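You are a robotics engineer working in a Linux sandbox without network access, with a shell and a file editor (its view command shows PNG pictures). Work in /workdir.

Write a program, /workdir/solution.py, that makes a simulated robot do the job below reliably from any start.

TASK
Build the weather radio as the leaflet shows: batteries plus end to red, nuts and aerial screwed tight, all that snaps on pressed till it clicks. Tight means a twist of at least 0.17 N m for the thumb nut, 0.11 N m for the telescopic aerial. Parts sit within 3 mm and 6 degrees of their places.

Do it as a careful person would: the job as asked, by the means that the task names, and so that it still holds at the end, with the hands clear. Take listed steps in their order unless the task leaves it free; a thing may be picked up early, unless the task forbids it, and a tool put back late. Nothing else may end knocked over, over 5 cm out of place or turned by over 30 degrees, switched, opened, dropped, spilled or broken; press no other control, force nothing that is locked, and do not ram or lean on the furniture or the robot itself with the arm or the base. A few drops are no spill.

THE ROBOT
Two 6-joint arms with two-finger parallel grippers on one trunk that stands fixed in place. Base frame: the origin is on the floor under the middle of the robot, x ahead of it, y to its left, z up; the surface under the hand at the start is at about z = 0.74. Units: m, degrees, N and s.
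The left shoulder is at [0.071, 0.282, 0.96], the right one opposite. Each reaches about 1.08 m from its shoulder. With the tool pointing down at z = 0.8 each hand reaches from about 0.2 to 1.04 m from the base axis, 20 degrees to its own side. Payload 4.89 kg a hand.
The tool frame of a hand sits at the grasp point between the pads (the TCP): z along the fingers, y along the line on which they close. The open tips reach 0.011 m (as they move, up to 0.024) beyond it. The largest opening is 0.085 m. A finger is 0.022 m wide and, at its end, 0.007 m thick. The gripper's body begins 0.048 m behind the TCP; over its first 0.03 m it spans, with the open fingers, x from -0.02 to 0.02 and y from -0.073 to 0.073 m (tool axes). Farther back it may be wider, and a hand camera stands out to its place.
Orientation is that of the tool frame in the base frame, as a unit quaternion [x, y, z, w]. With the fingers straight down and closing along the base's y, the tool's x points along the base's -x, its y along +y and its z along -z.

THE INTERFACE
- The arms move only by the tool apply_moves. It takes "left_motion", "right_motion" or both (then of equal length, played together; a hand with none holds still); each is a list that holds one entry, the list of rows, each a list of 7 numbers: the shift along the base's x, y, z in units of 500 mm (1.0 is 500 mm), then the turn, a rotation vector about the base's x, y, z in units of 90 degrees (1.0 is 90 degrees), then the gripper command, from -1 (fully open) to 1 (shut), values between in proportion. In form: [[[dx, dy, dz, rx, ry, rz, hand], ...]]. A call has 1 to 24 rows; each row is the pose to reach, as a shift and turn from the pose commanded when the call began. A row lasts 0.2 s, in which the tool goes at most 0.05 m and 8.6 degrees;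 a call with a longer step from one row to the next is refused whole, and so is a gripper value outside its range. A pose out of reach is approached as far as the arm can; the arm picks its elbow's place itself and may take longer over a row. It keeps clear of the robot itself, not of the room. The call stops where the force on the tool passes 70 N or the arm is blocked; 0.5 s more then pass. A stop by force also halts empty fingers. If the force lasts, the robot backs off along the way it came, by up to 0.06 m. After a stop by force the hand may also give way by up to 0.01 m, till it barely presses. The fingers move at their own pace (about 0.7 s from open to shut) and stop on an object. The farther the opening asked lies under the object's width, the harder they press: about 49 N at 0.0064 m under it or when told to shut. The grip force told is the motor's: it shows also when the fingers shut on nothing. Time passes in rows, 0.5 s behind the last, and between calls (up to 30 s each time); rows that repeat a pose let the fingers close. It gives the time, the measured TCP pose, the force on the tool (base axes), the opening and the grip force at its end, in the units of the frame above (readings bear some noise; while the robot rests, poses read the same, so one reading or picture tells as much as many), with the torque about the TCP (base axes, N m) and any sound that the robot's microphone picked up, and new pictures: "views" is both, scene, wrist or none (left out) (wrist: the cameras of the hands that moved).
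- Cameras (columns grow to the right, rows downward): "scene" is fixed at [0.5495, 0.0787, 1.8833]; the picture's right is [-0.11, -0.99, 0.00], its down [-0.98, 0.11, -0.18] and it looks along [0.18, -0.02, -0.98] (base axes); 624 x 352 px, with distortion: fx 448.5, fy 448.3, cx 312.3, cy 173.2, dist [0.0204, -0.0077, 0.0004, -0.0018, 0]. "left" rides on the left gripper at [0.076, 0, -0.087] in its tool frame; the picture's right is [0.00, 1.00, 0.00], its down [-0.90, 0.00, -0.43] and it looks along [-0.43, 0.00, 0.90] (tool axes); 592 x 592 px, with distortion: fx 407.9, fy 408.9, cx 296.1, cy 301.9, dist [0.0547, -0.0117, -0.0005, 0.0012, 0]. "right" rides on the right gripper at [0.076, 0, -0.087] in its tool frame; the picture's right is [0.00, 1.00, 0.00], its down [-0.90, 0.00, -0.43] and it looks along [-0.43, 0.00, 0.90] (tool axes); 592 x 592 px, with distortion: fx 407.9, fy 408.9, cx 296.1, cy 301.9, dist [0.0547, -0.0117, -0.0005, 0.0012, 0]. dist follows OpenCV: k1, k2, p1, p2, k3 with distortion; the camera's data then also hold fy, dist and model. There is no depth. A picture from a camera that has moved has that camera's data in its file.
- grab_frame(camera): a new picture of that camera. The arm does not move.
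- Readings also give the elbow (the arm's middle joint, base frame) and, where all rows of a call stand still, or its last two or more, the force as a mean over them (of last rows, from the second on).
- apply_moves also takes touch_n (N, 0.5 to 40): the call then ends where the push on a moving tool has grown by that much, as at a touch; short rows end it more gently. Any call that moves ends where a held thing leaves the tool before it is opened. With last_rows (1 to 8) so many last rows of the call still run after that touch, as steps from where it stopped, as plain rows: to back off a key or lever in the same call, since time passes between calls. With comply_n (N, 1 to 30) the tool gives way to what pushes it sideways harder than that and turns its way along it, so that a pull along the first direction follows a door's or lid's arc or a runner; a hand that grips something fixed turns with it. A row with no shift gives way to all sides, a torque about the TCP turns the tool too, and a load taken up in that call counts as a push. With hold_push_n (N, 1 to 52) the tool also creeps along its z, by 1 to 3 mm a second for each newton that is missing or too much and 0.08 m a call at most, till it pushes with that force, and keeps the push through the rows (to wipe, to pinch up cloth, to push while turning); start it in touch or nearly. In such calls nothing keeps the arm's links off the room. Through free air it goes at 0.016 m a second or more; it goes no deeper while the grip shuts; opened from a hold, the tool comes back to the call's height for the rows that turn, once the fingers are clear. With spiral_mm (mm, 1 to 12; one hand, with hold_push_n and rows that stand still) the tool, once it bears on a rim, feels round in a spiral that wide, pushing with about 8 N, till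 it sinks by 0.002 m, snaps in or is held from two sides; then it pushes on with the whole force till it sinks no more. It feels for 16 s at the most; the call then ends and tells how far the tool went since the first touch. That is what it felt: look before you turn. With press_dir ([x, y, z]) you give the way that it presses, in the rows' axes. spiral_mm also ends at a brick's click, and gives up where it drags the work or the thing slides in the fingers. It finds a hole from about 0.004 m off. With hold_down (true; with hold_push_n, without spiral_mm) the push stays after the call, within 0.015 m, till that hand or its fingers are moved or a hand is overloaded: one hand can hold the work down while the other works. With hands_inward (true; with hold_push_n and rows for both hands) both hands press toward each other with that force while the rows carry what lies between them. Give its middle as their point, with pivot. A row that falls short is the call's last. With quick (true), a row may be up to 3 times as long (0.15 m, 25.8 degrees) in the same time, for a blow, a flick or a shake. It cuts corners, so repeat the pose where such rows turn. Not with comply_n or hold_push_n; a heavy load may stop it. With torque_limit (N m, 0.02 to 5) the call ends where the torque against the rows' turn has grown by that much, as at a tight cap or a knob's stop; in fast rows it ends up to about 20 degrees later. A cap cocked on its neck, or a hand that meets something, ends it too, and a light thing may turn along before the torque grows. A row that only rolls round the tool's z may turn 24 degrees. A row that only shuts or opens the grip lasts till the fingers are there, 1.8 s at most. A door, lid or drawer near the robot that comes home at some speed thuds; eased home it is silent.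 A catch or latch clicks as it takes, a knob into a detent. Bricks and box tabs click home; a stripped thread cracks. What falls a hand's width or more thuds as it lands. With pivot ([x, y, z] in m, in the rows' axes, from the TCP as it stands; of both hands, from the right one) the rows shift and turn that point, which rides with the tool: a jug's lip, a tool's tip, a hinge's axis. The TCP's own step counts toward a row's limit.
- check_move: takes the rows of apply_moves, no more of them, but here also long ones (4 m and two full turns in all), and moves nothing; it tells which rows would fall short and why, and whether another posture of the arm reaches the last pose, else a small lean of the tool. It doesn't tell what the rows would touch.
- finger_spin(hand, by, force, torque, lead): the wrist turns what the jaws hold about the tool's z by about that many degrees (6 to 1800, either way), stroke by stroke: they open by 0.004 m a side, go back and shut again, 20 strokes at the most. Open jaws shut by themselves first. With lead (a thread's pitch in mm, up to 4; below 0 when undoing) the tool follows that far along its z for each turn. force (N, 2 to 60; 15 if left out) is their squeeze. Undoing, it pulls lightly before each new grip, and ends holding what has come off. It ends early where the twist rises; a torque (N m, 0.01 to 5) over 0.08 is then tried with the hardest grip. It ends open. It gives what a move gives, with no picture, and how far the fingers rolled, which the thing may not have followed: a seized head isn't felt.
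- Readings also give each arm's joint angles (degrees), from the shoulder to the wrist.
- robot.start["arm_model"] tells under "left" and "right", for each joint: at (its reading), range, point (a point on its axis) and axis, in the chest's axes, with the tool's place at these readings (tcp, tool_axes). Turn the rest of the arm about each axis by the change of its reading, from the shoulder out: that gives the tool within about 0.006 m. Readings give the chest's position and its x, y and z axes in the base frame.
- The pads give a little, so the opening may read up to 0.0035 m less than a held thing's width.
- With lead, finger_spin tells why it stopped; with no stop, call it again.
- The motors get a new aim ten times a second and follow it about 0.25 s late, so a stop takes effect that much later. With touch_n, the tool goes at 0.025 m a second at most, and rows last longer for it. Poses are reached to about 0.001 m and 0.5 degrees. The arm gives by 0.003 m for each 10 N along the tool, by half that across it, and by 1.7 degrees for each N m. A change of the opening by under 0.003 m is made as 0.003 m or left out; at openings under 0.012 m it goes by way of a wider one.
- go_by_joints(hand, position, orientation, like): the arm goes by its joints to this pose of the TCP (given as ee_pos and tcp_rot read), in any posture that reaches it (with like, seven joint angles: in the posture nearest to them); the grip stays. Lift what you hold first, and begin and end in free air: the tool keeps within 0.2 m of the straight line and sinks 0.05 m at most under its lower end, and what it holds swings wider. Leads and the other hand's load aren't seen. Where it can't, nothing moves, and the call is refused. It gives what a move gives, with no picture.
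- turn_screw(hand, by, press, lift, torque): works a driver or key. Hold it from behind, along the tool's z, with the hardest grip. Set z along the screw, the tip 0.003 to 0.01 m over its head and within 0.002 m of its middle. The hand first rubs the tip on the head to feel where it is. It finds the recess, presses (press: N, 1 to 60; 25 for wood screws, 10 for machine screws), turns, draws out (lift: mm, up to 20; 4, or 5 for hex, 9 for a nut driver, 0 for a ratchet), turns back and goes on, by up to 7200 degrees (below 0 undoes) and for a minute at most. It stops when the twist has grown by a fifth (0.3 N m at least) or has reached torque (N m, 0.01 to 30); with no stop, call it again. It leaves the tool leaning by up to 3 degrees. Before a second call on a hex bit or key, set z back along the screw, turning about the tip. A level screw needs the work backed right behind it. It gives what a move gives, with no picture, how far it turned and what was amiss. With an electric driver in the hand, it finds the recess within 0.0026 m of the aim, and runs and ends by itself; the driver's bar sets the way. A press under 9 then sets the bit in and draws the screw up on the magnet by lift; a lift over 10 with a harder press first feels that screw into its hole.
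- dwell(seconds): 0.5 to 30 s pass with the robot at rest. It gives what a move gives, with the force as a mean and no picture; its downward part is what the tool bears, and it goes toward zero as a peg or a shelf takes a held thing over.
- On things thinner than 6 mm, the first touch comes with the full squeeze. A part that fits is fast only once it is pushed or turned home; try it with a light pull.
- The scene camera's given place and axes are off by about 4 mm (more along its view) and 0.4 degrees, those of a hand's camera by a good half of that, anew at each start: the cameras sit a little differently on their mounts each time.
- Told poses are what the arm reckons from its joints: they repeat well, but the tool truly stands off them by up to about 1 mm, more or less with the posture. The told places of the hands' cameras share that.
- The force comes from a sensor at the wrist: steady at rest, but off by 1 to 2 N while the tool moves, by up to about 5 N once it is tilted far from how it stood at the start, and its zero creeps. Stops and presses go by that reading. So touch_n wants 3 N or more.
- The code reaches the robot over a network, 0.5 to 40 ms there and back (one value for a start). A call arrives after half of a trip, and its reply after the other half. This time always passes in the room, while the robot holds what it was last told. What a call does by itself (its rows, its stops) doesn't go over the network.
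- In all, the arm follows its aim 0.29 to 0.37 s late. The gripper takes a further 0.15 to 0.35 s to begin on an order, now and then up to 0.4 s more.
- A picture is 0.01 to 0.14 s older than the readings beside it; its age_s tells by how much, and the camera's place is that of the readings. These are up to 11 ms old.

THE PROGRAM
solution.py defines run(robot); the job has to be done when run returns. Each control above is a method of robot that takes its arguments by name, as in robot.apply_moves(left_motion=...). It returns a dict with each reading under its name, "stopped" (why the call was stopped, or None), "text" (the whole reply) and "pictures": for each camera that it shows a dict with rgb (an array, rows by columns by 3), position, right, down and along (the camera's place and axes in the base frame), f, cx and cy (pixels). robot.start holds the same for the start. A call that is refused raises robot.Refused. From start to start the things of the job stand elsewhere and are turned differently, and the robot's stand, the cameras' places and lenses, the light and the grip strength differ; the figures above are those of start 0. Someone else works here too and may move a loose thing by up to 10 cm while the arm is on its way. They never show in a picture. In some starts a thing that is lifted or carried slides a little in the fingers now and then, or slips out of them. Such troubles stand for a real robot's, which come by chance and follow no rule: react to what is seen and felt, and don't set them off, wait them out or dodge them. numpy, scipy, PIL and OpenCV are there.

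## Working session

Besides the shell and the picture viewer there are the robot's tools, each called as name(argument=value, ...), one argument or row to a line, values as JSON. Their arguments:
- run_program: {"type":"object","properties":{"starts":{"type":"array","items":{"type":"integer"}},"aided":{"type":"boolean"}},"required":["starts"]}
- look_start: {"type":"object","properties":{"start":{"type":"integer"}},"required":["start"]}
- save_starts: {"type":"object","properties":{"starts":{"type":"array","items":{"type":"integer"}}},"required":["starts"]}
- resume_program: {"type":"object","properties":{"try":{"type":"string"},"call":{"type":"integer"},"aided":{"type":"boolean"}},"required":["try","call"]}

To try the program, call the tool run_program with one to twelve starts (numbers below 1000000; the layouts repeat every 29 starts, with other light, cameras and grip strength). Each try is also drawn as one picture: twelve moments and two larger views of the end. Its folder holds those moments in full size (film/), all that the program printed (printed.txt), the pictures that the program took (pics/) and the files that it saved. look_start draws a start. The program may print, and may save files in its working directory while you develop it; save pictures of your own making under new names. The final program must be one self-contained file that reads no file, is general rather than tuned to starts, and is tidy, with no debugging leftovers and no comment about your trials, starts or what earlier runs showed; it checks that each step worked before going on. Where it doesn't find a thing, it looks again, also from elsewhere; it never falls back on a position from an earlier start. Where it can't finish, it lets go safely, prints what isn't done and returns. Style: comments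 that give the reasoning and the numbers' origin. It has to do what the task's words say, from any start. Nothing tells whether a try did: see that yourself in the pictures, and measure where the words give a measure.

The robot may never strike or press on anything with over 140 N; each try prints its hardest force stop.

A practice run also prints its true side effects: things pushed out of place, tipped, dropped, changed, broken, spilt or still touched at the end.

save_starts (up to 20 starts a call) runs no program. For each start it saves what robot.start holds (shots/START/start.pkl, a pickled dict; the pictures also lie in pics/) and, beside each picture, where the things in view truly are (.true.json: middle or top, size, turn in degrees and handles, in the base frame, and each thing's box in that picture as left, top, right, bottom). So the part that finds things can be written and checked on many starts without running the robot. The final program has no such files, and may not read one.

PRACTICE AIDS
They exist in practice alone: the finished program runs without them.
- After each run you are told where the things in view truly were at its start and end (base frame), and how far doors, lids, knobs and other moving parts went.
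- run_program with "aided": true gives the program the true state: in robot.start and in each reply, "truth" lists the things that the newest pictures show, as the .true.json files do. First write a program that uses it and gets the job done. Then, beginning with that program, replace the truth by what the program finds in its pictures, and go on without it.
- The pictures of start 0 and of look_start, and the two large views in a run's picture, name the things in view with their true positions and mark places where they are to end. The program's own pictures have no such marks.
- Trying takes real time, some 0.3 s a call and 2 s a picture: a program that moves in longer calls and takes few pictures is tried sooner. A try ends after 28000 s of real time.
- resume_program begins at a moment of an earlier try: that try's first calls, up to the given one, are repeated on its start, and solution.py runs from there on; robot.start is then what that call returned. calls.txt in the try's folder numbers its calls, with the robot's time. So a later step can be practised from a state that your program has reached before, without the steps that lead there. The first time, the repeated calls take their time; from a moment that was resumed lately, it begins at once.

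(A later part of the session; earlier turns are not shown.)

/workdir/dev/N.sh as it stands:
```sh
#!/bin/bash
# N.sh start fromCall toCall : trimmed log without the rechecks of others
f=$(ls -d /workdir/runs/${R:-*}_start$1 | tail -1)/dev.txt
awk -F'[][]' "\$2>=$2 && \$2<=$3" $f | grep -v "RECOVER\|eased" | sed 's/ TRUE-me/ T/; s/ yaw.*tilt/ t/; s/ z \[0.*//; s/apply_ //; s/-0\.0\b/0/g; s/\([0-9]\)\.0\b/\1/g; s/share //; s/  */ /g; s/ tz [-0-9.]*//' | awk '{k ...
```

```bash
cd /workdir/dev; ./N.sh 228 40 178 | grep "lowered\|inspect" | cut -c1-125; grep -h -B4 "inspect panel" /workdir/runs/039*/dev.txt | grep "lowered\|inspect" | sed 's/.*lowered True//; s/ F .*//; s/.*share//; s/TRUE.*//' | paste - - ;  OPENBLAS_NUM_THREADS=1 python R.py 228:175:loud,tuner,dyn 228:388:panel 228:412:lid 228:520:thumb 228:488:lid 228:422:lid
```

```text
[93] lowered True [0.5 0.2 0.5][-0.1 0.1 -0.1] F [-0.5 0.2 0.7] []
[96] inspect dynamo 0.77 [0.9 0.3 0.1][0.6 1.9 -0.4] T [1 1 -1] t 0
[116] lowered True [-0.9 -1.3 2.3][0.8 -0.8 0.1] F [0.4 -0.1 0.6] []
[119] inspect loudspeaker 0.88 [-0.2 -0.1 2.3][0.1 0.9 0] T [0 0 1] t 0
[140] lowered True [-0.8 2.5 1][-0.1 -2 -1.5] F [1.5 -4.4 0.6] []
[143] inspect tuner board 0.77 [0.2 0.1 0.1][-0.2 0.9 -1.2] T [0 0 1] t 0
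[162] lowered True [0.1 -0.2 1.2][0 -0.1 0.1] F [-0.5 -0.7 0.7] []
[165] inspect ferrite rod 0.35 [-0.3 0.3 0][0 0 0.1] T [0 -1 1] t 1
 [0.3 -0.5 -0.4][0.1 -0.1 0.0]	 0.83 [0.1 -0.9 0.4][-0.3 -0.4 -0.1]  
 [0.4 0.4 0.4][-0.1 -0.0 0.2]	 0.84 [0.2 0.7 0.1][-0.2 -0.2 0.0]  
 [0.2 0.0 1.9][0.1 0.0 -0.3]	 0.80 [-0.3 0.2 1.5][0.0 1.2 -0.2]  
 [1.5 0.2 -0.3][0.8 0.3 0.8]	 0.79 [2.4 1.6 0.4][0.1 0.2 0.4]  
 [2.1 0.5 -0.0][0.2 0.2 0.5]	 0.82 [2.2 0.3 0.7][-0.3 -0.4 0.4]  
 [-0.3 -0.1 0.0][-0.2 -0.1 -0.1]	 0.84 [-0.7 -0.2 0.1][-0.6 -0.2 -0.0]  
 [0.4 0.2 0.5][-0.0 -0.0 -0.0]	 0.79 [0.9 -0.1 0.4][0.1 -0.1 -0.0]  
 [0.3 0.8 1.3][-0.1 -0.1 -0.1]	 0.81 [0.7 0.2 1.1][-0.4 -0.2 0.1]  
 [0.3 0.2 0.5][-0.3 -0.1 -0.0]	 0.81 [0.0 -0.7 1.0][-0.6 -0.1 -0.1]  
 [-0.3 0.0 -0.5][0.1 0.1 0.0]	 0.84 [-0.5 0.6 -0.3][-0.0 -0.1 -0.1]  
 [0.3 -0.1 -0.2][0.0 -0.1 -0.1]	 0.78 [0.2 -0.6 0.5][-0.2 -0.2 0.0]  
 [-0.1 0.6 -0.3][0.4 -0.2 0.0]	 0.77 [-0.6 0.8 -0.0][0.1 0.3 -0.2]  
```

View /workdir/dev/m.png

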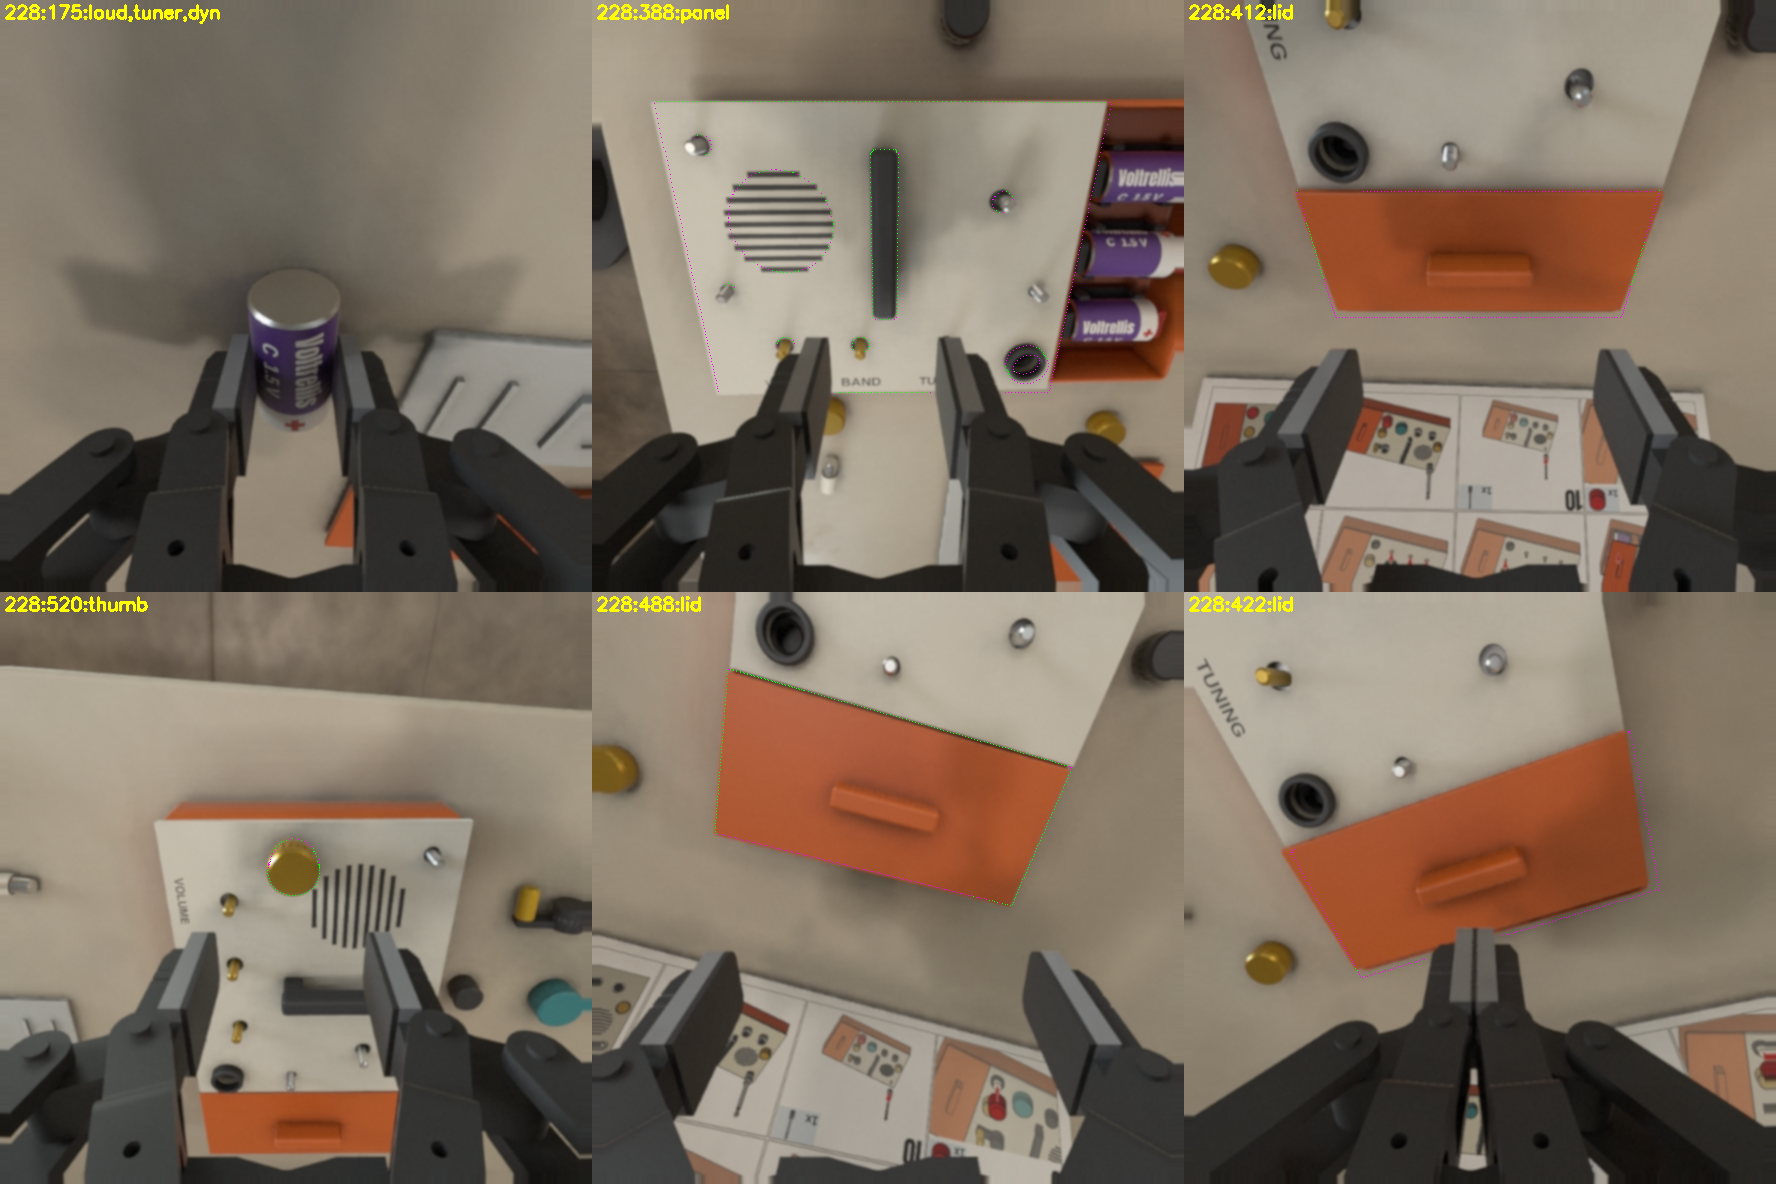

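```bash
cd /workdir; ls; wc -l src/*.py; cat src/k_job.py
```

```text
dev
pics
runs
shots
solution.py
src
start0
    72 src/a_head.py
   132 src/b_shape.py
   251 src/c_view.py
    64 src/d_parts.py
   188 src/e_arm.py
   165 src/f_kinds.py
   135 src/g_find.py
   143 src/h_bench.py
   164 src/i_plan.py
   277 src/j_eyes.py
   383 src/k_job.py
  1974 total


# ---------------------------------------------------------------------------------------------
# Building
# ---------------------------------------------------------------------------------------------

AROUND = np.array([spin(Z, heading) for heading in range(0, 360, 15)])
# Push fits take up to 45 N. A part that slips off an edge under a press lands with twice its force,
# so the hardest press is kept for a part that has been put on anew.
PRESSES = (15, 25, 35, 45, 50)
# The aerial's rod slips in the fingers at about the twist asked for, so its knurled foot is taken from the side.
FOOT_GRIPS = [Grip(mm(0, 0, z) @ tool_turn(0, lean, 180), 0.0176) for z, lean in ((28, 50), (27, 55), (27, 62))]
CORNER = Shape(disc(0, 0, 0, 1, 70, 'top'), spacing=200)                     # the room to clear for a hand
STROKE = 30                                   # degrees
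NUDGES = [(0, 0), (1.2, 0), (-1.2, 0), (0, 1.2), (0, -1.2)]                  # mm; where to try next if a part meets a rim


class Builder(Looker):
    tried = None                              # the hold that is being worked with

    @property
    def clicked(self):
        return self.sounds[-1:] == ['snap']

    def part(self, step):
        """The part that is in a step's seat, if any."""
        return next((thing for thing in self.bench.things if thing.seat is step.seat), None)

    def take(self, thing, hold):
        """Looks at the thing from 8 and from 3.5 cm, grips it, and checks its width. The bulb's glass is hard to
        make out from aslant, so that is looked at from above instead."""
        arm, grasp, views, glass = hold.arm, inverse(thing.T) @ hold.tool, [], thing.kind.name == 'bulb'
        if glass:
            self.confirm(thing, self.look_around(thing.middle, 0.2))
        arm.asked, self.tried = hold.opening, hold
        self.travel(arm, backed(thing.T @ grasp, LOOK))
        for distance in (0.035, 0):
            if not glass:
                views.append(self.look(arm))
                self.confirm(thing, views)
            if not arm.move(backed(thing.T @ grasp, distance), 0.006, touch_n=6):
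                raise Mishap(f'the fingers met something on their way to the {thing.kind.name}')
        arm.set_fingers(0)
        if not -hold.grip.play < arm.opening - hold.grip.width < 0.0025:
            raise Mishap(f'the {thing.kind.name} is not in the fingers as planned')
        # The arm misses its aim by some tenths of a millimetre. Across the pads the jaws make up for that.
        miss = inverse(arm.T) @ thing.T @ grasp
        arm.in_hand = pose(miss[:3, 3] * (1, 0, 1)) @ spin(Y, turn_between(UPRIGHT, miss)[1]) @ inverse(hold.grip.tool)
        arm.load, arm.hold = thing, hold._replace(tool=arm.T)

    def pick(self, thing, hold):
        arm = hold.arm
        self.take(thing, hold)
        self.note_load(arm, self.look(arm))
        arm.move(raised(arm.T, LIFT), 0.008)

    def put_down(self, hold):
        arm, thing, self.tried = hold.arm, hold.arm.load, hold
        place = hold.tool @ inverse(hold.grip.tool)
        self.travel(arm, raised(hold.tool, LIFT))
        self.follow_load(arm, self.look(arm))
        tool = place @ inverse(arm.in_hand)
        arm.move(raised(tool, LIFT))
        arm.feel(raised(tool, -0.004))
        if arm.T[2, 3] - tool[2, 3] > 0.005:
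            raise Mishap(f'something lies where the {arm.load.kind.name} was to be put')
        arm.let_go(hold.opening)
        thing.T, thing.stuck = place, False

    def put_aside(self, arm):
        """Puts the load on a free spot, or else back where it lay."""
        thing = arm.load
        holds = [best_hold(self.bench, arm, thing, T, arm.hold.grip) for T in self.bench.spots(thing, thing.middle)]
        self.put_down(min(holds + [arm.hold._replace(cost=9)], key=lambda hold: hold.cost))

    def carry_over(self, thing, legs):
        take, _, put = legs[0]
        self.pick(thing, take)
        self.put_down(put)

    def clear(self, things, keep_free):
        """Moves the first of some parts that a hand can get at away from some bodies."""
        for thing in things:
            if legs := plan(self.bench, self.arms, thing, self.bench.spots(thing, keep_free[-1][1][:3, 3], keep_free)):
                return self.carry_over(thing, legs)
        self.free(things[0])

    def slide_chassis(self, step):
        """Nuts and aerial can only be screwed with the fingers straight down, which the arms can't do far out.
        So the chassis is first brought to where that serves for all seats; later only if it has been moved."""
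        bench, chassis, steps = self.bench, self.chassis, STEPS[STEPS.index(step):]
        needs = (steps, 0.006) if step is STEPS[0] else ([step], 0.003 if step.twist else -0.02)
        for _ in range(10):
            if within_reach(self.arms, [chassis.T], *needs)[0]:
                return
            way, blocking = plan_chassis(bench, self.arms, steps)
            if way is None:
                raise Mishap('there is no place within reach for the chassis')
            if blocking:
                self.clear(sorted(blocking, key=lambda thing: thing.shape.radius), [(chassis.shape, T) for T in way])
                continue
            legs = plan(bench, self.arms, chassis, way[-1:])
            if not legs:
                raise Mishap('the chassis can not be gripped')
            take, _, put = legs[0]
            self.take(chassis, take)
            take.arm.move(way[-1] @ take.grip.tool, 0.01)
            take.arm.let_go(put.opening)
            self.follow_radio([self.look(take.arm)])
        raise Mishap('the chassis is still out of reach')

    def lower(self, arm, tool, step, feel_round):
        """Feels a part into its seat and pushes it home; True if it came down far enough."""
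        def high():
            return arm.T[2, 3] - tool[2, 3]

        def sink(force):
            before = np.inf
            while before - high() > MM and high() > -MM and not self.clicked:
                before = high()
                arm.push(force)

        arm.move(raised(tool, HOVER))
        rest = arm.force
        if step.lips:
            # A battery has 2 mm of play between its contacts. Over 14 mm high, one end is on top of them,
            # and a push would swing it in the fingers.
            for shift in (0, 1.2, -1.2, 2.4, -2.4, 3.6, -3.6, 0):
                aim = pose(shift * MM * self.chassis.T[:3, 0]) @ tool
                if high() < HOVER - 0.005:
                    arm.follow([raised(arm.T, 0.005), raised(aim, high() + 0.005)])
                if not arm.feel(raised(aim, -0.003)) or high() < 0.014:
                    break
        elif arm.move(raised(tool, 0.016), 0.006, touch_n=6):
            arm.feel(raised(tool, -0.003))
        if step.push:
            sink(6)
            if (feel_round and not step.lips or high() > step.slack + step.lips) and not self.clicked:
                arm.push(8, spiral_mm=3 + 2 * feel_round)
                sink(step.push)
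            elif step.push > 6:
                sink(step.push)
        arm.ease(rest)
        return self.clicked or high() < step.slack + 0.002 * (step.push > 0)

    def insert(self, thing, step, hold):
        """A part that can be pushed finds its seat by feeling round; the bulb is tried at a few places instead."""
        arm, chassis, self.tried = hold.arm, self.chassis, hold
        seat = inverse(chassis.T) @ hold.tool @ inverse(hold.grip.tool)
        for retry, nudge in enumerate(NUDGES[:2] if step.push else NUDGES):
            self.travel(arm, raised(chassis.T @ seat @ inverse(arm.in_hand), HOVER))
            view = self.look(arm)
            if thing.kind.name != 'bulb':                 # the fingers hide most of it
                self.follow_load(arm, view)
            if thing.kind.name != 'panel':                # it hides the chassis
                self.follow_radio([view])
            if self.lower(arm, mm(*nudge, 0) @ chassis.T @ seat @ inverse(arm.in_hand), step, bool(retry or thing.stuck)):
                arm.let_go(hold.opening)
                thing.seat, thing.proud, thing.stuck = step.seat, step.above * (step.push > 0 and not self.clicked), False
                if not step.push:                         # it drops the rest of the way
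                    thing.T = raised(thing.T, -step.above)
                return
            arm.move(raised(arm.T, HOVER), 0.01)
        self.radio_in_doubt = True
        self.put_aside(arm)
        if thing.fallen and thing.kind.hollow:            # it may well have its hole on top
            thing.T = thing.T @ pose(2 * thing.shape.middle) @ FLIPPED
        raise Mishap(f'the {thing.kind.name} does not go into its place')

    def inspect(self, thing, step, arm):
        """Checks that a part has stayed in its seat; presses and screws will tell more by touch. Feeling round
        can drag the radio along, so that is fitted too. If one picture leaves a doubt, two more are taken."""
        def seated(views):
            if len(views) > 1 or thing.kind.name != 'panel':
                self.refit(self.chassis, views, DRIFT)
            near = neighbours(self.bench.bodies(thing), thing.shape, thing.T)
            T, share = fit(views, thing.shape, thing.T, ASKEW / 2, near)
            return share > 0.2 and (step.top or step.twist or step.holds(inverse(self.chassis.T) @ T))

        if not (seated([self.look(arm)]) or seated(self.look_around(thing.middle))):
            self.give_up_seat(thing, 'is not in its place')
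        self.bench.place_radio(self.chassis.T)

    @staticmethod
    def give_up_seat(thing, why):
        thing.seat, thing.lost, thing.fallen = None, True, True
        raise Mishap(f'the {thing.kind.name} {why}')

    def hold_upright(self, thing, grips, gaps=GAPS):
        """The best hold on a seated part by one of the grips, which may be turned to any heading."""
        headings = inverse(pose(turn=thing.T[:3, :3])) @ AROUND
        hold = min((best_hold(self.bench, arm, thing, thing.T, grip, symmetries=headings, gaps=gaps)
                    for arm in self.arms for grip in grips),
                   key=lambda hold: hold.cost + 0.5 * np.linalg.norm((hold.arm.T - thing.T)[:2, 3]))
        if hold.cost == np.inf:
            raise Mishap(f'no hand can get at the {thing.kind.name}')
        return hold

    def approach(self, thing, hold):
        """Brings the hand close to a hold on a seated part, and returns that hold's pose as now seen."""
        grasp = inverse(thing.T) @ hold.tool
        hold.arm.asked, self.tried = hold.opening, hold
        self.travel(hold.arm, backed(hold.tool, HOVER))
        self.follow_radio([self.look(hold.arm)])
        return thing.T @ grasp

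    def touch_top(self, thing, top, above=0.008):
        """Sets the shut fingertips on a part, feeling their way from so far above. Returns the arm, its force
        in free air, and the part's height above where it should be."""
        tips = [Grip(mm(0, 0, top) @ raised(backed(tool_turn(0, lean, 180), tip_reach(0)), above), 0, cost)
                for lean, cost in ((0, 0), (12, 1))]      # leaning tips reach farther, but bear on one corner
        hold = self.hold_upright(thing, tips, gaps={0: 0})
        arm, tool = hold.arm, self.approach(thing, hold)
        arm.move(raised(tool, 0.004), 0.01)
        rest = arm.force
        if not arm.feel(raised(tool, -above - 0.008)):
            self.give_up_seat(thing, 'is not in its place')
        return arm, rest, arm.T[2, 3] - tool[2, 3] + above

    def press(self, thing, step):
        arm, rest, high = self.touch_top(thing, step.top)
        for force in PRESSES[:1 if high > step.slack + step.lips + 0.0035 else 4 + thing.stubborn]:       # never hard on a rim
            if not self.clicked:
                arm.push(force)
        arm.ease(rest)
        arm.move(backed(arm.T, LOOK), 0.02)
        if not self.clicked:
            thing.seat, thing.stuck, thing.stubborn = None, True, True
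            thing.T = raised(self.chassis.T @ step.seat, high)
            if high > 0.003:
                thing.T, share = fit_tipped(self.look_closely(thing), self.bench, thing)
                thing.lost = thing.fallen = not share > PRESENT
            raise Mishap(f'the {thing.kind.name} does not click')
        thing.proud = 0.0

    def spin_down(self, thing, torque, turns):
        """Twirls a part down its thread from above; True if the twist rose to the torque within so many turns."""
        hold = self.hold_upright(thing, thing.kind.grips[:1])
        arm, tool = hold.arm, self.approach(thing, hold)
        if not arm.move(tool, 0.006, touch_n=6):
            raise Mishap(f'the fingers met something on their way to the {thing.kind.name}')
        for _ in range(turns):
            turns -= arm.twirl(min(1440, int(360 * turns)), torque) / 360
            if arm.stopped or turns < 0.3:
                break
        tight = 'rose to the torque' in arm.stopped
        arm.let_go(hold.opening)
        return tight

    def tighten_foot(self, thing, torque):
        """Turns the aerial clockwise by its foot, stroke by stroke, till two strokes running end at the torque."""
        strokes = [[best_hold(self.bench, arm, thing, thing.T, grip, symmetries=(heading @ spin(Z, -turn))[None])
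                    for turn in (0, STROKE / 2, STROKE)] for arm in self.arms for grip in FOOT_GRIPS for heading in AROUND]
        holds = min(strokes, key=lambda holds: sum(hold.cost for hold in holds))
        if any(hold.cost == np.inf for hold in holds):
            raise Mishap('no hand can get at the foot of the aerial')
        arm, tool, stops = holds[0].arm, self.approach(thing, holds[0]), 0
        for _ in range(15):
            if not arm.move(tool, 0.006, touch_n=8):
                raise Mishap('the fingers met something on their way to the aerial')
            arm.set_fingers(0)
            way = [twisted(arm.T, np.radians([0, 0, 0, 0, 0, -turn]), tool[:3, 3]) for turn in range(2, STROKE + 1, 2)]
            stops = 0 if arm.follow(way, torque_limit=torque) else stops + 1
            arm.set_fingers(holds[0].opening)
            if stops == 2:
                break
        arm.let_go(holds[0].opening)
        return stops == 2

    def screw(self, thing, step):
        """The twist aimed at lies well above the one asked for, as the wrist's reading is noisy."""
        if thing.kind.name == 'aerial':
            self.spin_down(thing, 0.07, 5)
            tight = self.tighten_foot(thing, step.twist + 0.1)
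        else:
            tight = self.spin_down(thing, step.twist + 0.05, 8)
        if not tight:
            self.give_up_seat(thing, 'does not get tight')
        thing.proud = 0.0
        self.bench.place_radio(self.chassis.T)
        arm, _, high = self.touch_top(thing, thing.shape.high[2] / MM, 0.012)
        arm.move(backed(arm.T, HOVER), 0.02)
        if high > 0.0025:
            raise Mishap(f'the {thing.kind.name} is tight before it is down')

    def free(self, thing):
        """Gets a part out of a corner where no proper grip has room: takes it anyhow, or clears a neighbour away."""
        bench, corner = self.bench, [(CORNER, pose(thing.middle))]
        near = [other for other in bench.movable() if neighbours([(other.shape, other.T)], thing.shape, thing.T)]
        for loose in sorted(near, key=lambda other: np.linalg.norm(other.middle - thing.middle)):
            proper = loose.kind
            for kind in [proper, lump(loose)][loose is thing:1 + (loose.shape.radius < 0.05)]:
                loose.kind = kind
                legs = plan(bench, self.arms, loose, bench.spots(loose, loose.middle, corner))
                loose.kind = proper
                if legs:
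                    return self.carry_over(loose, legs)
        self.recheck(self.look_around(thing.middle))
        thing.stuck = False                               # if it can't be lifted from its seat, it is pressed again
        raise Mishap(f'no hand can bring the {thing.kind.name} to its place')

    def place(self, step):
        """Brings the handiest part of a kind into its seat, changing grips on the way where that is needed."""
        for _ in range(6):
            things = self.loose(step.kind)
            for thing in things:
                if step.holds(inverse(self.chassis.T) @ thing.T) and not thing.stuck:         # it fell right into place
                    thing.seat, thing.proud = step.seat, step.above * (step.push > 0)
                    return
            plans = [(plan_seating(self.bench, self.arms, thing, step), thing) for thing in things]
            plans = [(legs, thing) for legs, thing in plans if legs]
            if not plans:
                self.free(things[0])
                continue
            legs, thing = min(plans, key=lambda p: sum(take.cost + put.cost + HANDLING for take, _, put in p[0]))
            if len(legs) > 1:
                self.carry_over(thing, legs)
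            else:
                take, _, put = legs[0]
                self.pick(thing, take)
                self.insert(thing, step, put)
                return self.inspect(thing, step, put.arm)
        raise Mishap(f'the {step.kind.name} does not come to lie as it can be fitted')

    def work(self, step):
        """Does what is still missing of a step."""
        if not self.part(step):
            self.slide_chassis(step)
            self.place(step)
        thing = self.part(step)
        if step.top and not self.clicked:
            self.press(thing, step)
        if step.twist:
            self.screw(thing, step)
        if step.kind.name in ('panel', 'lid'):            # from now on the radio is known by their edges
            self.bench.things.remove(thing)
            shape = self.chassis.shape = self.chassis.shape.joined(thing.shape, step.seat[:3, 3])
            self.chassis.kind = Kind('chassis', shape, HANDLE_GRIPS)
        self.sounds.clear()

    def recover(self):
        """Frees the hands: a load is put down, and empty fingers open a little and draw back."""
        for arm in self.arms:
            if arm.load and arm.load.seat is None:
                self.put_aside(arm)
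            elif arm.load or arm.T[2, 3] < TABLE + 0.1:
                arm.let_go(max(arm.asked, arm.opening + 0.008 * (arm.opening > 0.002)))
        if self.radio_in_doubt:
            self.relocate_radio()
        self.seek_lost()

    def attempt(self, action, *arguments):
        """Tries an action till it works, some times; False if it doesn't."""
        for retry in range(12):
            try:
                if retry:
                    self.recover()
                action(*arguments)
                return True
            except Exception as mishap:                   # a spoilt picture can upset the sums too; the hands must get free
                print(f'Trouble: {mishap}.')
                self.bench.jinxed += [self.tried] if self.tried else []
                self.tried = None
        return False

    def leave(self):
        """A load for which no free spot could be reached is lowered onto whatever is under it."""
        for arm in self.arms:
            if arm.load:
                arm.feel(raised(arm.T, TABLE - arm.T[2, 3]))
                arm.let_go(arm.hold.opening)
            self.park(arm)


def run(robot):
    builder, left = Builder(robot), list(STEPS)
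    if builder.attempt(builder.take_stock):
        while left and builder.attempt(builder.work, left[0]):
            left.pop(0)
    if left:
        builder.attempt(builder.recover)
    builder.attempt(builder.leave)
    print('Not done: ' + ', '.join(step.kind.name for step in left) if left else 'The radio is built.')
```

```bash
cd /workdir; cat src/a_head.py src/f_kinds.py
```

```text
"""Builds the weather radio of the leaflet with two arms and their hand cameras."""
import collections
import functools
import itertools
import re

import cv2
import numpy as np
from scipy import ndimage
from scipy.sparse import csgraph
from scipy.spatial.transform import Rotation

MM = 0.001
TABLE = 0.74                                  # height of the work top, from the robot's description
X, Y, Z = np.eye(3)


# ---------------------------------------------------------------------------------------------
# Poses: 4 x 4 matrices, metres
# ---------------------------------------------------------------------------------------------

def pose(at=(0, 0, 0), turn=None):
    T = np.eye(4)
    T[:3, 3] = at
    if turn is not None:
        T[:3, :3] = turn
    return T


def spin(axis, degrees):
    """A turn about an axis through the origin."""
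    return pose(turn=Rotation.from_rotvec(np.radians(degrees) * np.asarray(axis, float)).as_matrix())


def inverse(T):
    return pose(-T[:3, :3].T @ T[:3, 3], T[:3, :3].T)


def carry(T, points):
    return np.asarray(points) @ T[:3, :3].T + T[:3, 3]


def unit(v):
    return v / np.maximum(np.linalg.norm(v, axis=-1, keepdims=True), 1e-12)


def twisted(T, twist, about):
    """T shifted by twist[:3] and turned by the rotation vector twist[3:] about a point."""
    return pose(about + twist[:3], Rotation.from_rotvec(twist[3:]).as_matrix()) @ pose(-about) @ T


def turn_between(A, B):
    """The rotation vector, in base axes and degrees, that takes pose A to pose B."""
    return Rotation.from_matrix(B[:3, :3] @ A[:3, :3].T).as_rotvec(degrees=True)


def angle(a, b):
    return np.degrees(np.arccos(np.clip(unit(a) @ unit(b), -1, 1)))


def raised(T, height):
    return pose(height * Z) @ T


def backed(T, distance):
    """A tool pose drawn back along its fingers."""
    return T @ pose(-distance * Z)


def mm(*at):
    return pose(np.multiply(at, MM))



# ---------------------------------------------------------------------------------------------
# Kinds of things, and the ways to hold them
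# ---------------------------------------------------------------------------------------------

UPRIGHT, LYING, FLIPPED = np.eye(4), spin(Y, 90), spin(X, 180)
ON_EDGE = {side: spin(Y, 10) @ spin(X, 90 * side) for side in (1, -1)}       # the crank's hub is thicker than its handle
ON_RIM = spin(Y, 62)                          # the loudspeaker, on the edges of its magnet and its rim
ROUND, BOTH_WAYS, ACROSS = 24, (0, 180), (90, -90)
LEANS = (0, 15, -15, 30, -30, 45, -42)        # above 0 the camera is on top; underneath it soon meets the top

# The tool's pose in the thing's frame, how much worse the grip is than the best one for that thing, and by how much
# the opening may read less than the width; the pads give by up to 3.5 mm.
Grip = collections.namedtuple('Grip', 'tool width cost play', defaults=[0, 0.005])


def grips(at, width, below, headings=(0,), leans=LEANS, rest=UPRIGHT, cost=0):
    """Grips on a resting thing that close across each heading, on a point and a width in mm. The pads reach
    below that point by so much. They are 22 mm wide, so the more they lean, the more it is their corner that holds."""
    found = []
    for heading, lean in itertools.product(headings, leans):
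        a = np.radians(lean)
        tip = mm(11 * np.sign(lean) * (np.cos(a) - 1 + abs(lean) / 45), 0, 11 * abs(np.sin(a)) - below)
        tool = pose(carry(rest, np.multiply(at, MM))) @ spin(Z, heading) @ tip @ tool_turn(0, lean, 180)
        found.append(Grip(inverse(rest) @ backed(tool, tip_reach(width * MM)), width * MM, cost))
    return found


def tipping(z, width, leans=(52, -38)):
    """Grips that serve a part both on end and on its side, with the middle of the fingertips on its axis at a height
    (mm). The hand leans by 52 degrees with its camera on top, and so by 38 with the camera underneath."""
    return [Grip(backed(mm(0, 0, z) @ tool_turn(0, lean, 180), tip_reach(width * MM)), width * MM) for lean in leans]


class Kind:
    """fold: how many turns about its own z leave it alike. rests: how it can lie on the top, the usual way first.
    twins: poses in its own frame in which it looks much the same, without being so."""

    def __init__(self, name, shape, grips=(), fold=1, rests=(UPRIGHT,), twins=(), reversible=False, count=1,
                 hollow=False):
        self.name, self.shape, self.grips, self.twins, self.count, self.hollow = name, shape, grips, twins, count, hollow
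        self.symmetries = np.array([spin(Z, 360 * k / fold) @ flip for k in range(fold)
                                    for flip in (UPRIGHT, FLIPPED)[:1 + reversible]])
        self.rests = [pose(-carry(R, shape.middle) * (1, 1, 0) - carry(R, shape.corners)[..., 2].min() * Z) @ R
                      for R in rests]

    def headings(self, rest, step):
        """The turns about the vertical in which a rest looks different."""
        fold = ((rest @ self.symmetries @ inverse(rest))[:, 2, 2] > 0.999).sum()
        return np.arange(0, 360 / fold - 1e-6, max(step, 15 * (fold > 4)))


def squat(name, shape, z, width, below, count=1):
    """A short round part with a blind hole underneath. It stands upright at first, but can fall any way up.
    A leaning finger's corner reaches 8.7 mm lower than the middle of its tip."""
    height = shape.high[2] / MM
    ways = grips((0, 0, z), width, below) + tipping(10, width) + tipping(height - 10, width, (142, -128))
    for across, headings, rest in ((width, BOTH_WAYS, LYING), (height, ACROSS, LYING), (width, (0,), FLIPPED)):
        ways += grips((0, 0, height / 2), across, 5, headings, (0, 15, 30, -30), rest, 0.3)
    return Kind(name, shape, ways, ROUND, [UPRIGHT, LYING, FLIPPED], count=count, hollow=True)


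def lump(thing):
    """A small thing as a kind that is taken by its middle from any side, and leaning as far as the top allows.
    It may turn as the jaws shut, so such grips serve to get it out of a corner, but not to fit it."""
    shape, rest, ways = thing.shape, pose(turn=thing.T[:3, :3]), []
    for heading in range(0, 360, 10):
        turned = spin(Z, -heading) @ rest
        x, y, z = carry(turned, shape.wire - shape.middle).T / MM
        y = y[np.abs(x) <= max(11, np.abs(x).min())]      # what comes between the pads
        at = shape.middle / MM + (y.min() + y.max()) / 2 * turned[1, :3]
        ways += grips(at, min(np.ptp(y), 80), min(4, -z.min() - 2), (heading,), LEANS + (52, -48), rest)
    widest = min(0.07, 1.5 * min(grip.width for grip in ways))
    return Kind(thing.kind.name, shape, [g._replace(play=0.45 * g.width) for g in ways if g.width < widest], rests=[rest])


WALL_GRIPS = [grip for s in (-1, 1) for at, headings in (
    *[((x, s * 78.5, 36), BOTH_WAYS) for x in (-50, -10, 30)], *[((s * 138.5, y, 36), ACROSS) for y in (-22, 22)])
    for grip in grips(at, 3, 10, headings, (0, 15))]
HANDLE_GRIPS = grips((-38, 22, 64.5), 12, 9, ACROSS)         # on the chassis, once the panel is on

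# Large and striking things come first: what they explain can't be taken for a smaller thing.
KINDS = {kind.name: kind for kind in (
    Kind('chassis', CHASSIS, WALL_GRIPS),
    # Held the first way round, the panel lets the camera see past its edge.
    Kind('panel', PANEL, grips((-38, 3, 22.5), 12, 9, (90,)) + grips((-38, 3, 22.5), 12, 9, (-90,), cost=0.8)),
    Kind('lid', LID, grips((0, 0, 17), 10, 5.7, (90,)) + grips((0, 0, 17), 50, 5.7, cost=0.2)
         + [grip for y in (55, -55) for grip in grips((0, y, 7), 75, 5, (90,), cost=1)], 2),
    Kind('stand', STAND),
    Kind('tray', TRAY, fold=2),
    Kind('tuner board', BOARD, grips((-4, 0, 13), 18, 6.5, BOTH_WAYS + ACROSS) + grips((46, 0, 13), 28, 6.5, BOTH_WAYS)),
    Kind('loudspeaker', SPEAKER, grips((0, 0, 27), 53.6, 9.3), ROUND, [UPRIGHT, ON_RIM]),
    Kind('dynamo', DYNAMO, grips((0, 0, 16), 40, 6.5) + tipping(10, 40) + grips((0, 0, 12), 40, 3, BOTH_WAYS, (0, 15), LYING),
         4, [UPRIGHT, LYING]),
    Kind('ferrite rod', ROD, grips((0, 0, 0), 15.5, 5, rest=LYING) + grips((0, 0, 0), 66, 5, (90,), rest=LYING, cost=0.4),
         ROUND, [LYING], reversible=True),
    Kind('battery', BATTERY, grips((0, 0, 0), 25, 6.2, BOTH_WAYS, rest=LYING)
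         + grips((0, 0, 0), 50, 9, ACROSS, rest=LYING, cost=0.4), ROUND, [LYING, UPRIGHT, FLIPPED], [FLIPPED], count=3),
    squat('tuning knob', TUNING_KNOB, 9, 33.6, 6),
    squat('cap', CAP, 17, 29.5, 6),
    Kind('crank', CRANK, grips((0, 0, 9.5), 22, 6, BOTH_WAYS, (0, 15, -15)) + [
        grip for side, rest in ON_EDGE.items()
        for grip in grips((11.2, 1.9 * side, 17), 43.5, 9, ACROSS, rest=rest) + grips((0, 0, 8.2), 16.5, 7, BOTH_WAYS, rest=rest)],
        rests=[*ON_EDGE.values(), UPRIGHT]),
    squat('thumb nut', NUT, 8.5, 24.8, 5.2, count=2),
    squat('small knob', SMALL_KNOB, 9, 22, 6, count=2),
    Kind('aerial', AERIAL, grips((0, 0, 95), 8, 11, leans=(0, 15, 30)) + tipping(15, 17.6)
         + grips((0, 0, 20), 17.6, 5, BOTH_WAYS, (0, 15), LYING)
         + [grip for z in (50, 75) for grip in grips((0, 0, z), 8, 3.5, BOTH_WAYS, (0, 15), LYING, z / 100)],
         ROUND, [UPRIGHT, LYING]),
    # Taken near its tip and leaning towards its base, the lying bulb can be turned upright in the same grip.
    Kind('bulb', BULB, grips((0, 0, 29.5), 13.6, 6, leans=(-23, -45), rest=LYING)
         + grips((0, 0, 20), 13.6, 5, BOTH_WAYS, rest=LYING) + grips((0, 0, 16.7), 33.5, 5.5, ACROSS, rest=LYING, cost=0.6)
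         + grips((0, 0, 27), 13.6, 5, leans=(0, 15, 30), cost=0.3), ROUND, [LYING, UPRIGHT], [mm(0, 0, 41) @ FLIPPED]))}


class Thing:
    def __init__(self, kind, T):
        self.kind, self.shape, self.T = kind, kind.shape, T
        self.seat = None                      # its pose in the chassis, once it is there
        self.proud = 0.0                      # how far it has still to be pressed or screwed down
        self.faint = False                    # it was found with so little merit that it may be something else
        self.lost = False                     # it isn't where it was last seen
        self.fallen = False                   # it has fallen once, so it may lie anywhere and any way up
        self.stuck = False                    # it lies on its seat, but has to be lifted and put on anew
        self.stubborn = False                 # it has once been pressed in vain

    @property
    def middle(self):
        return carry(self.T, self.shape.middle)


class Step:
    """A part's way into the chassis. seat: its pose there in the end. It is let go so much above that (mm); if it stops
    higher still by more than slack, it bears on a rim. lips: by how much more springy clips may hold it up. push: the force to seat it in the grip (N). top: the height on it
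    to press on for a click. twist: how tight to screw it (N m). steepest: how far the hand may lean."""

    def __init__(self, name, seat, above=0.0, slack=1.5, lips=0.0, push=6, top=None, twist=None, steepest=20):
        self.kind, self.seat, self.above, self.slack, self.push = KINDS[name], seat, above * MM, slack * MM, push
        self.lips, self.top, self.twist, self.steepest = lips * MM, top, twist, steepest

    def holds(self, T):
        """Whether a part at this pose in the chassis is in the seat; a round one's own turn is known to 7.5 degrees."""
        shift = carry(T, self.kind.shape.middle) - carry(self.seat, self.kind.shape.middle)
        turn = min(np.linalg.norm(turn_between(self.seat @ alike, T)) for alike in self.kind.symmetries)
        return np.linalg.norm(shift[:2]) < 0.003 and -0.004 < shift[2] < self.above + self.slack + self.lips + 0.0015 and turn < 9


# The leaflet's order. The batteries' own z is their plus end; it goes to the red contacts at the chassis' +x.
STEPS = [
    Step('dynamo', mm(*DYNAMO_AT, 6)),
    Step('loudspeaker', mm(-90, 25, 6)),
    Step('tuner board', mm(-48, -46, 18)),
    Step('ferrite rod', mm(-34.3, 34, 26.5) @ spin(Z, 90) @ LYING),
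    *[Step('battery', mm(102.7, y, 26.7) @ LYING, slack=4, lips=5, push=22, top=12.8) for y in CELL_ROWS],
    Step('panel', mm(0, 0, 42), slack=2),
    Step('lid', mm(101.5, 0, 37), 1, push=20, top=24, steepest=35),
    *[Step('thumb nut', mm(*at, 46), 5.8, twist=0.17) for at in NUT_STUDS],
    Step('tuning knob', mm(*SHAFTS[2], 48), 1, top=17),
    *[Step('small knob', mm(*at, 48), 1, top=17) for at in SHAFTS[:2]],
    Step('crank', mm(*DYNAMO_AT, 48), 1, top=17),
    Step('bulb', mm(*LAMP, 30), 9, push=0, top=33.5, steepest=70),
    Step('cap', mm(*LAMP, 45), 1, top=26),
    Step('aerial', mm(*AERIAL_STUD, 46), 3.3, twist=0.11, steepest=55)]
```

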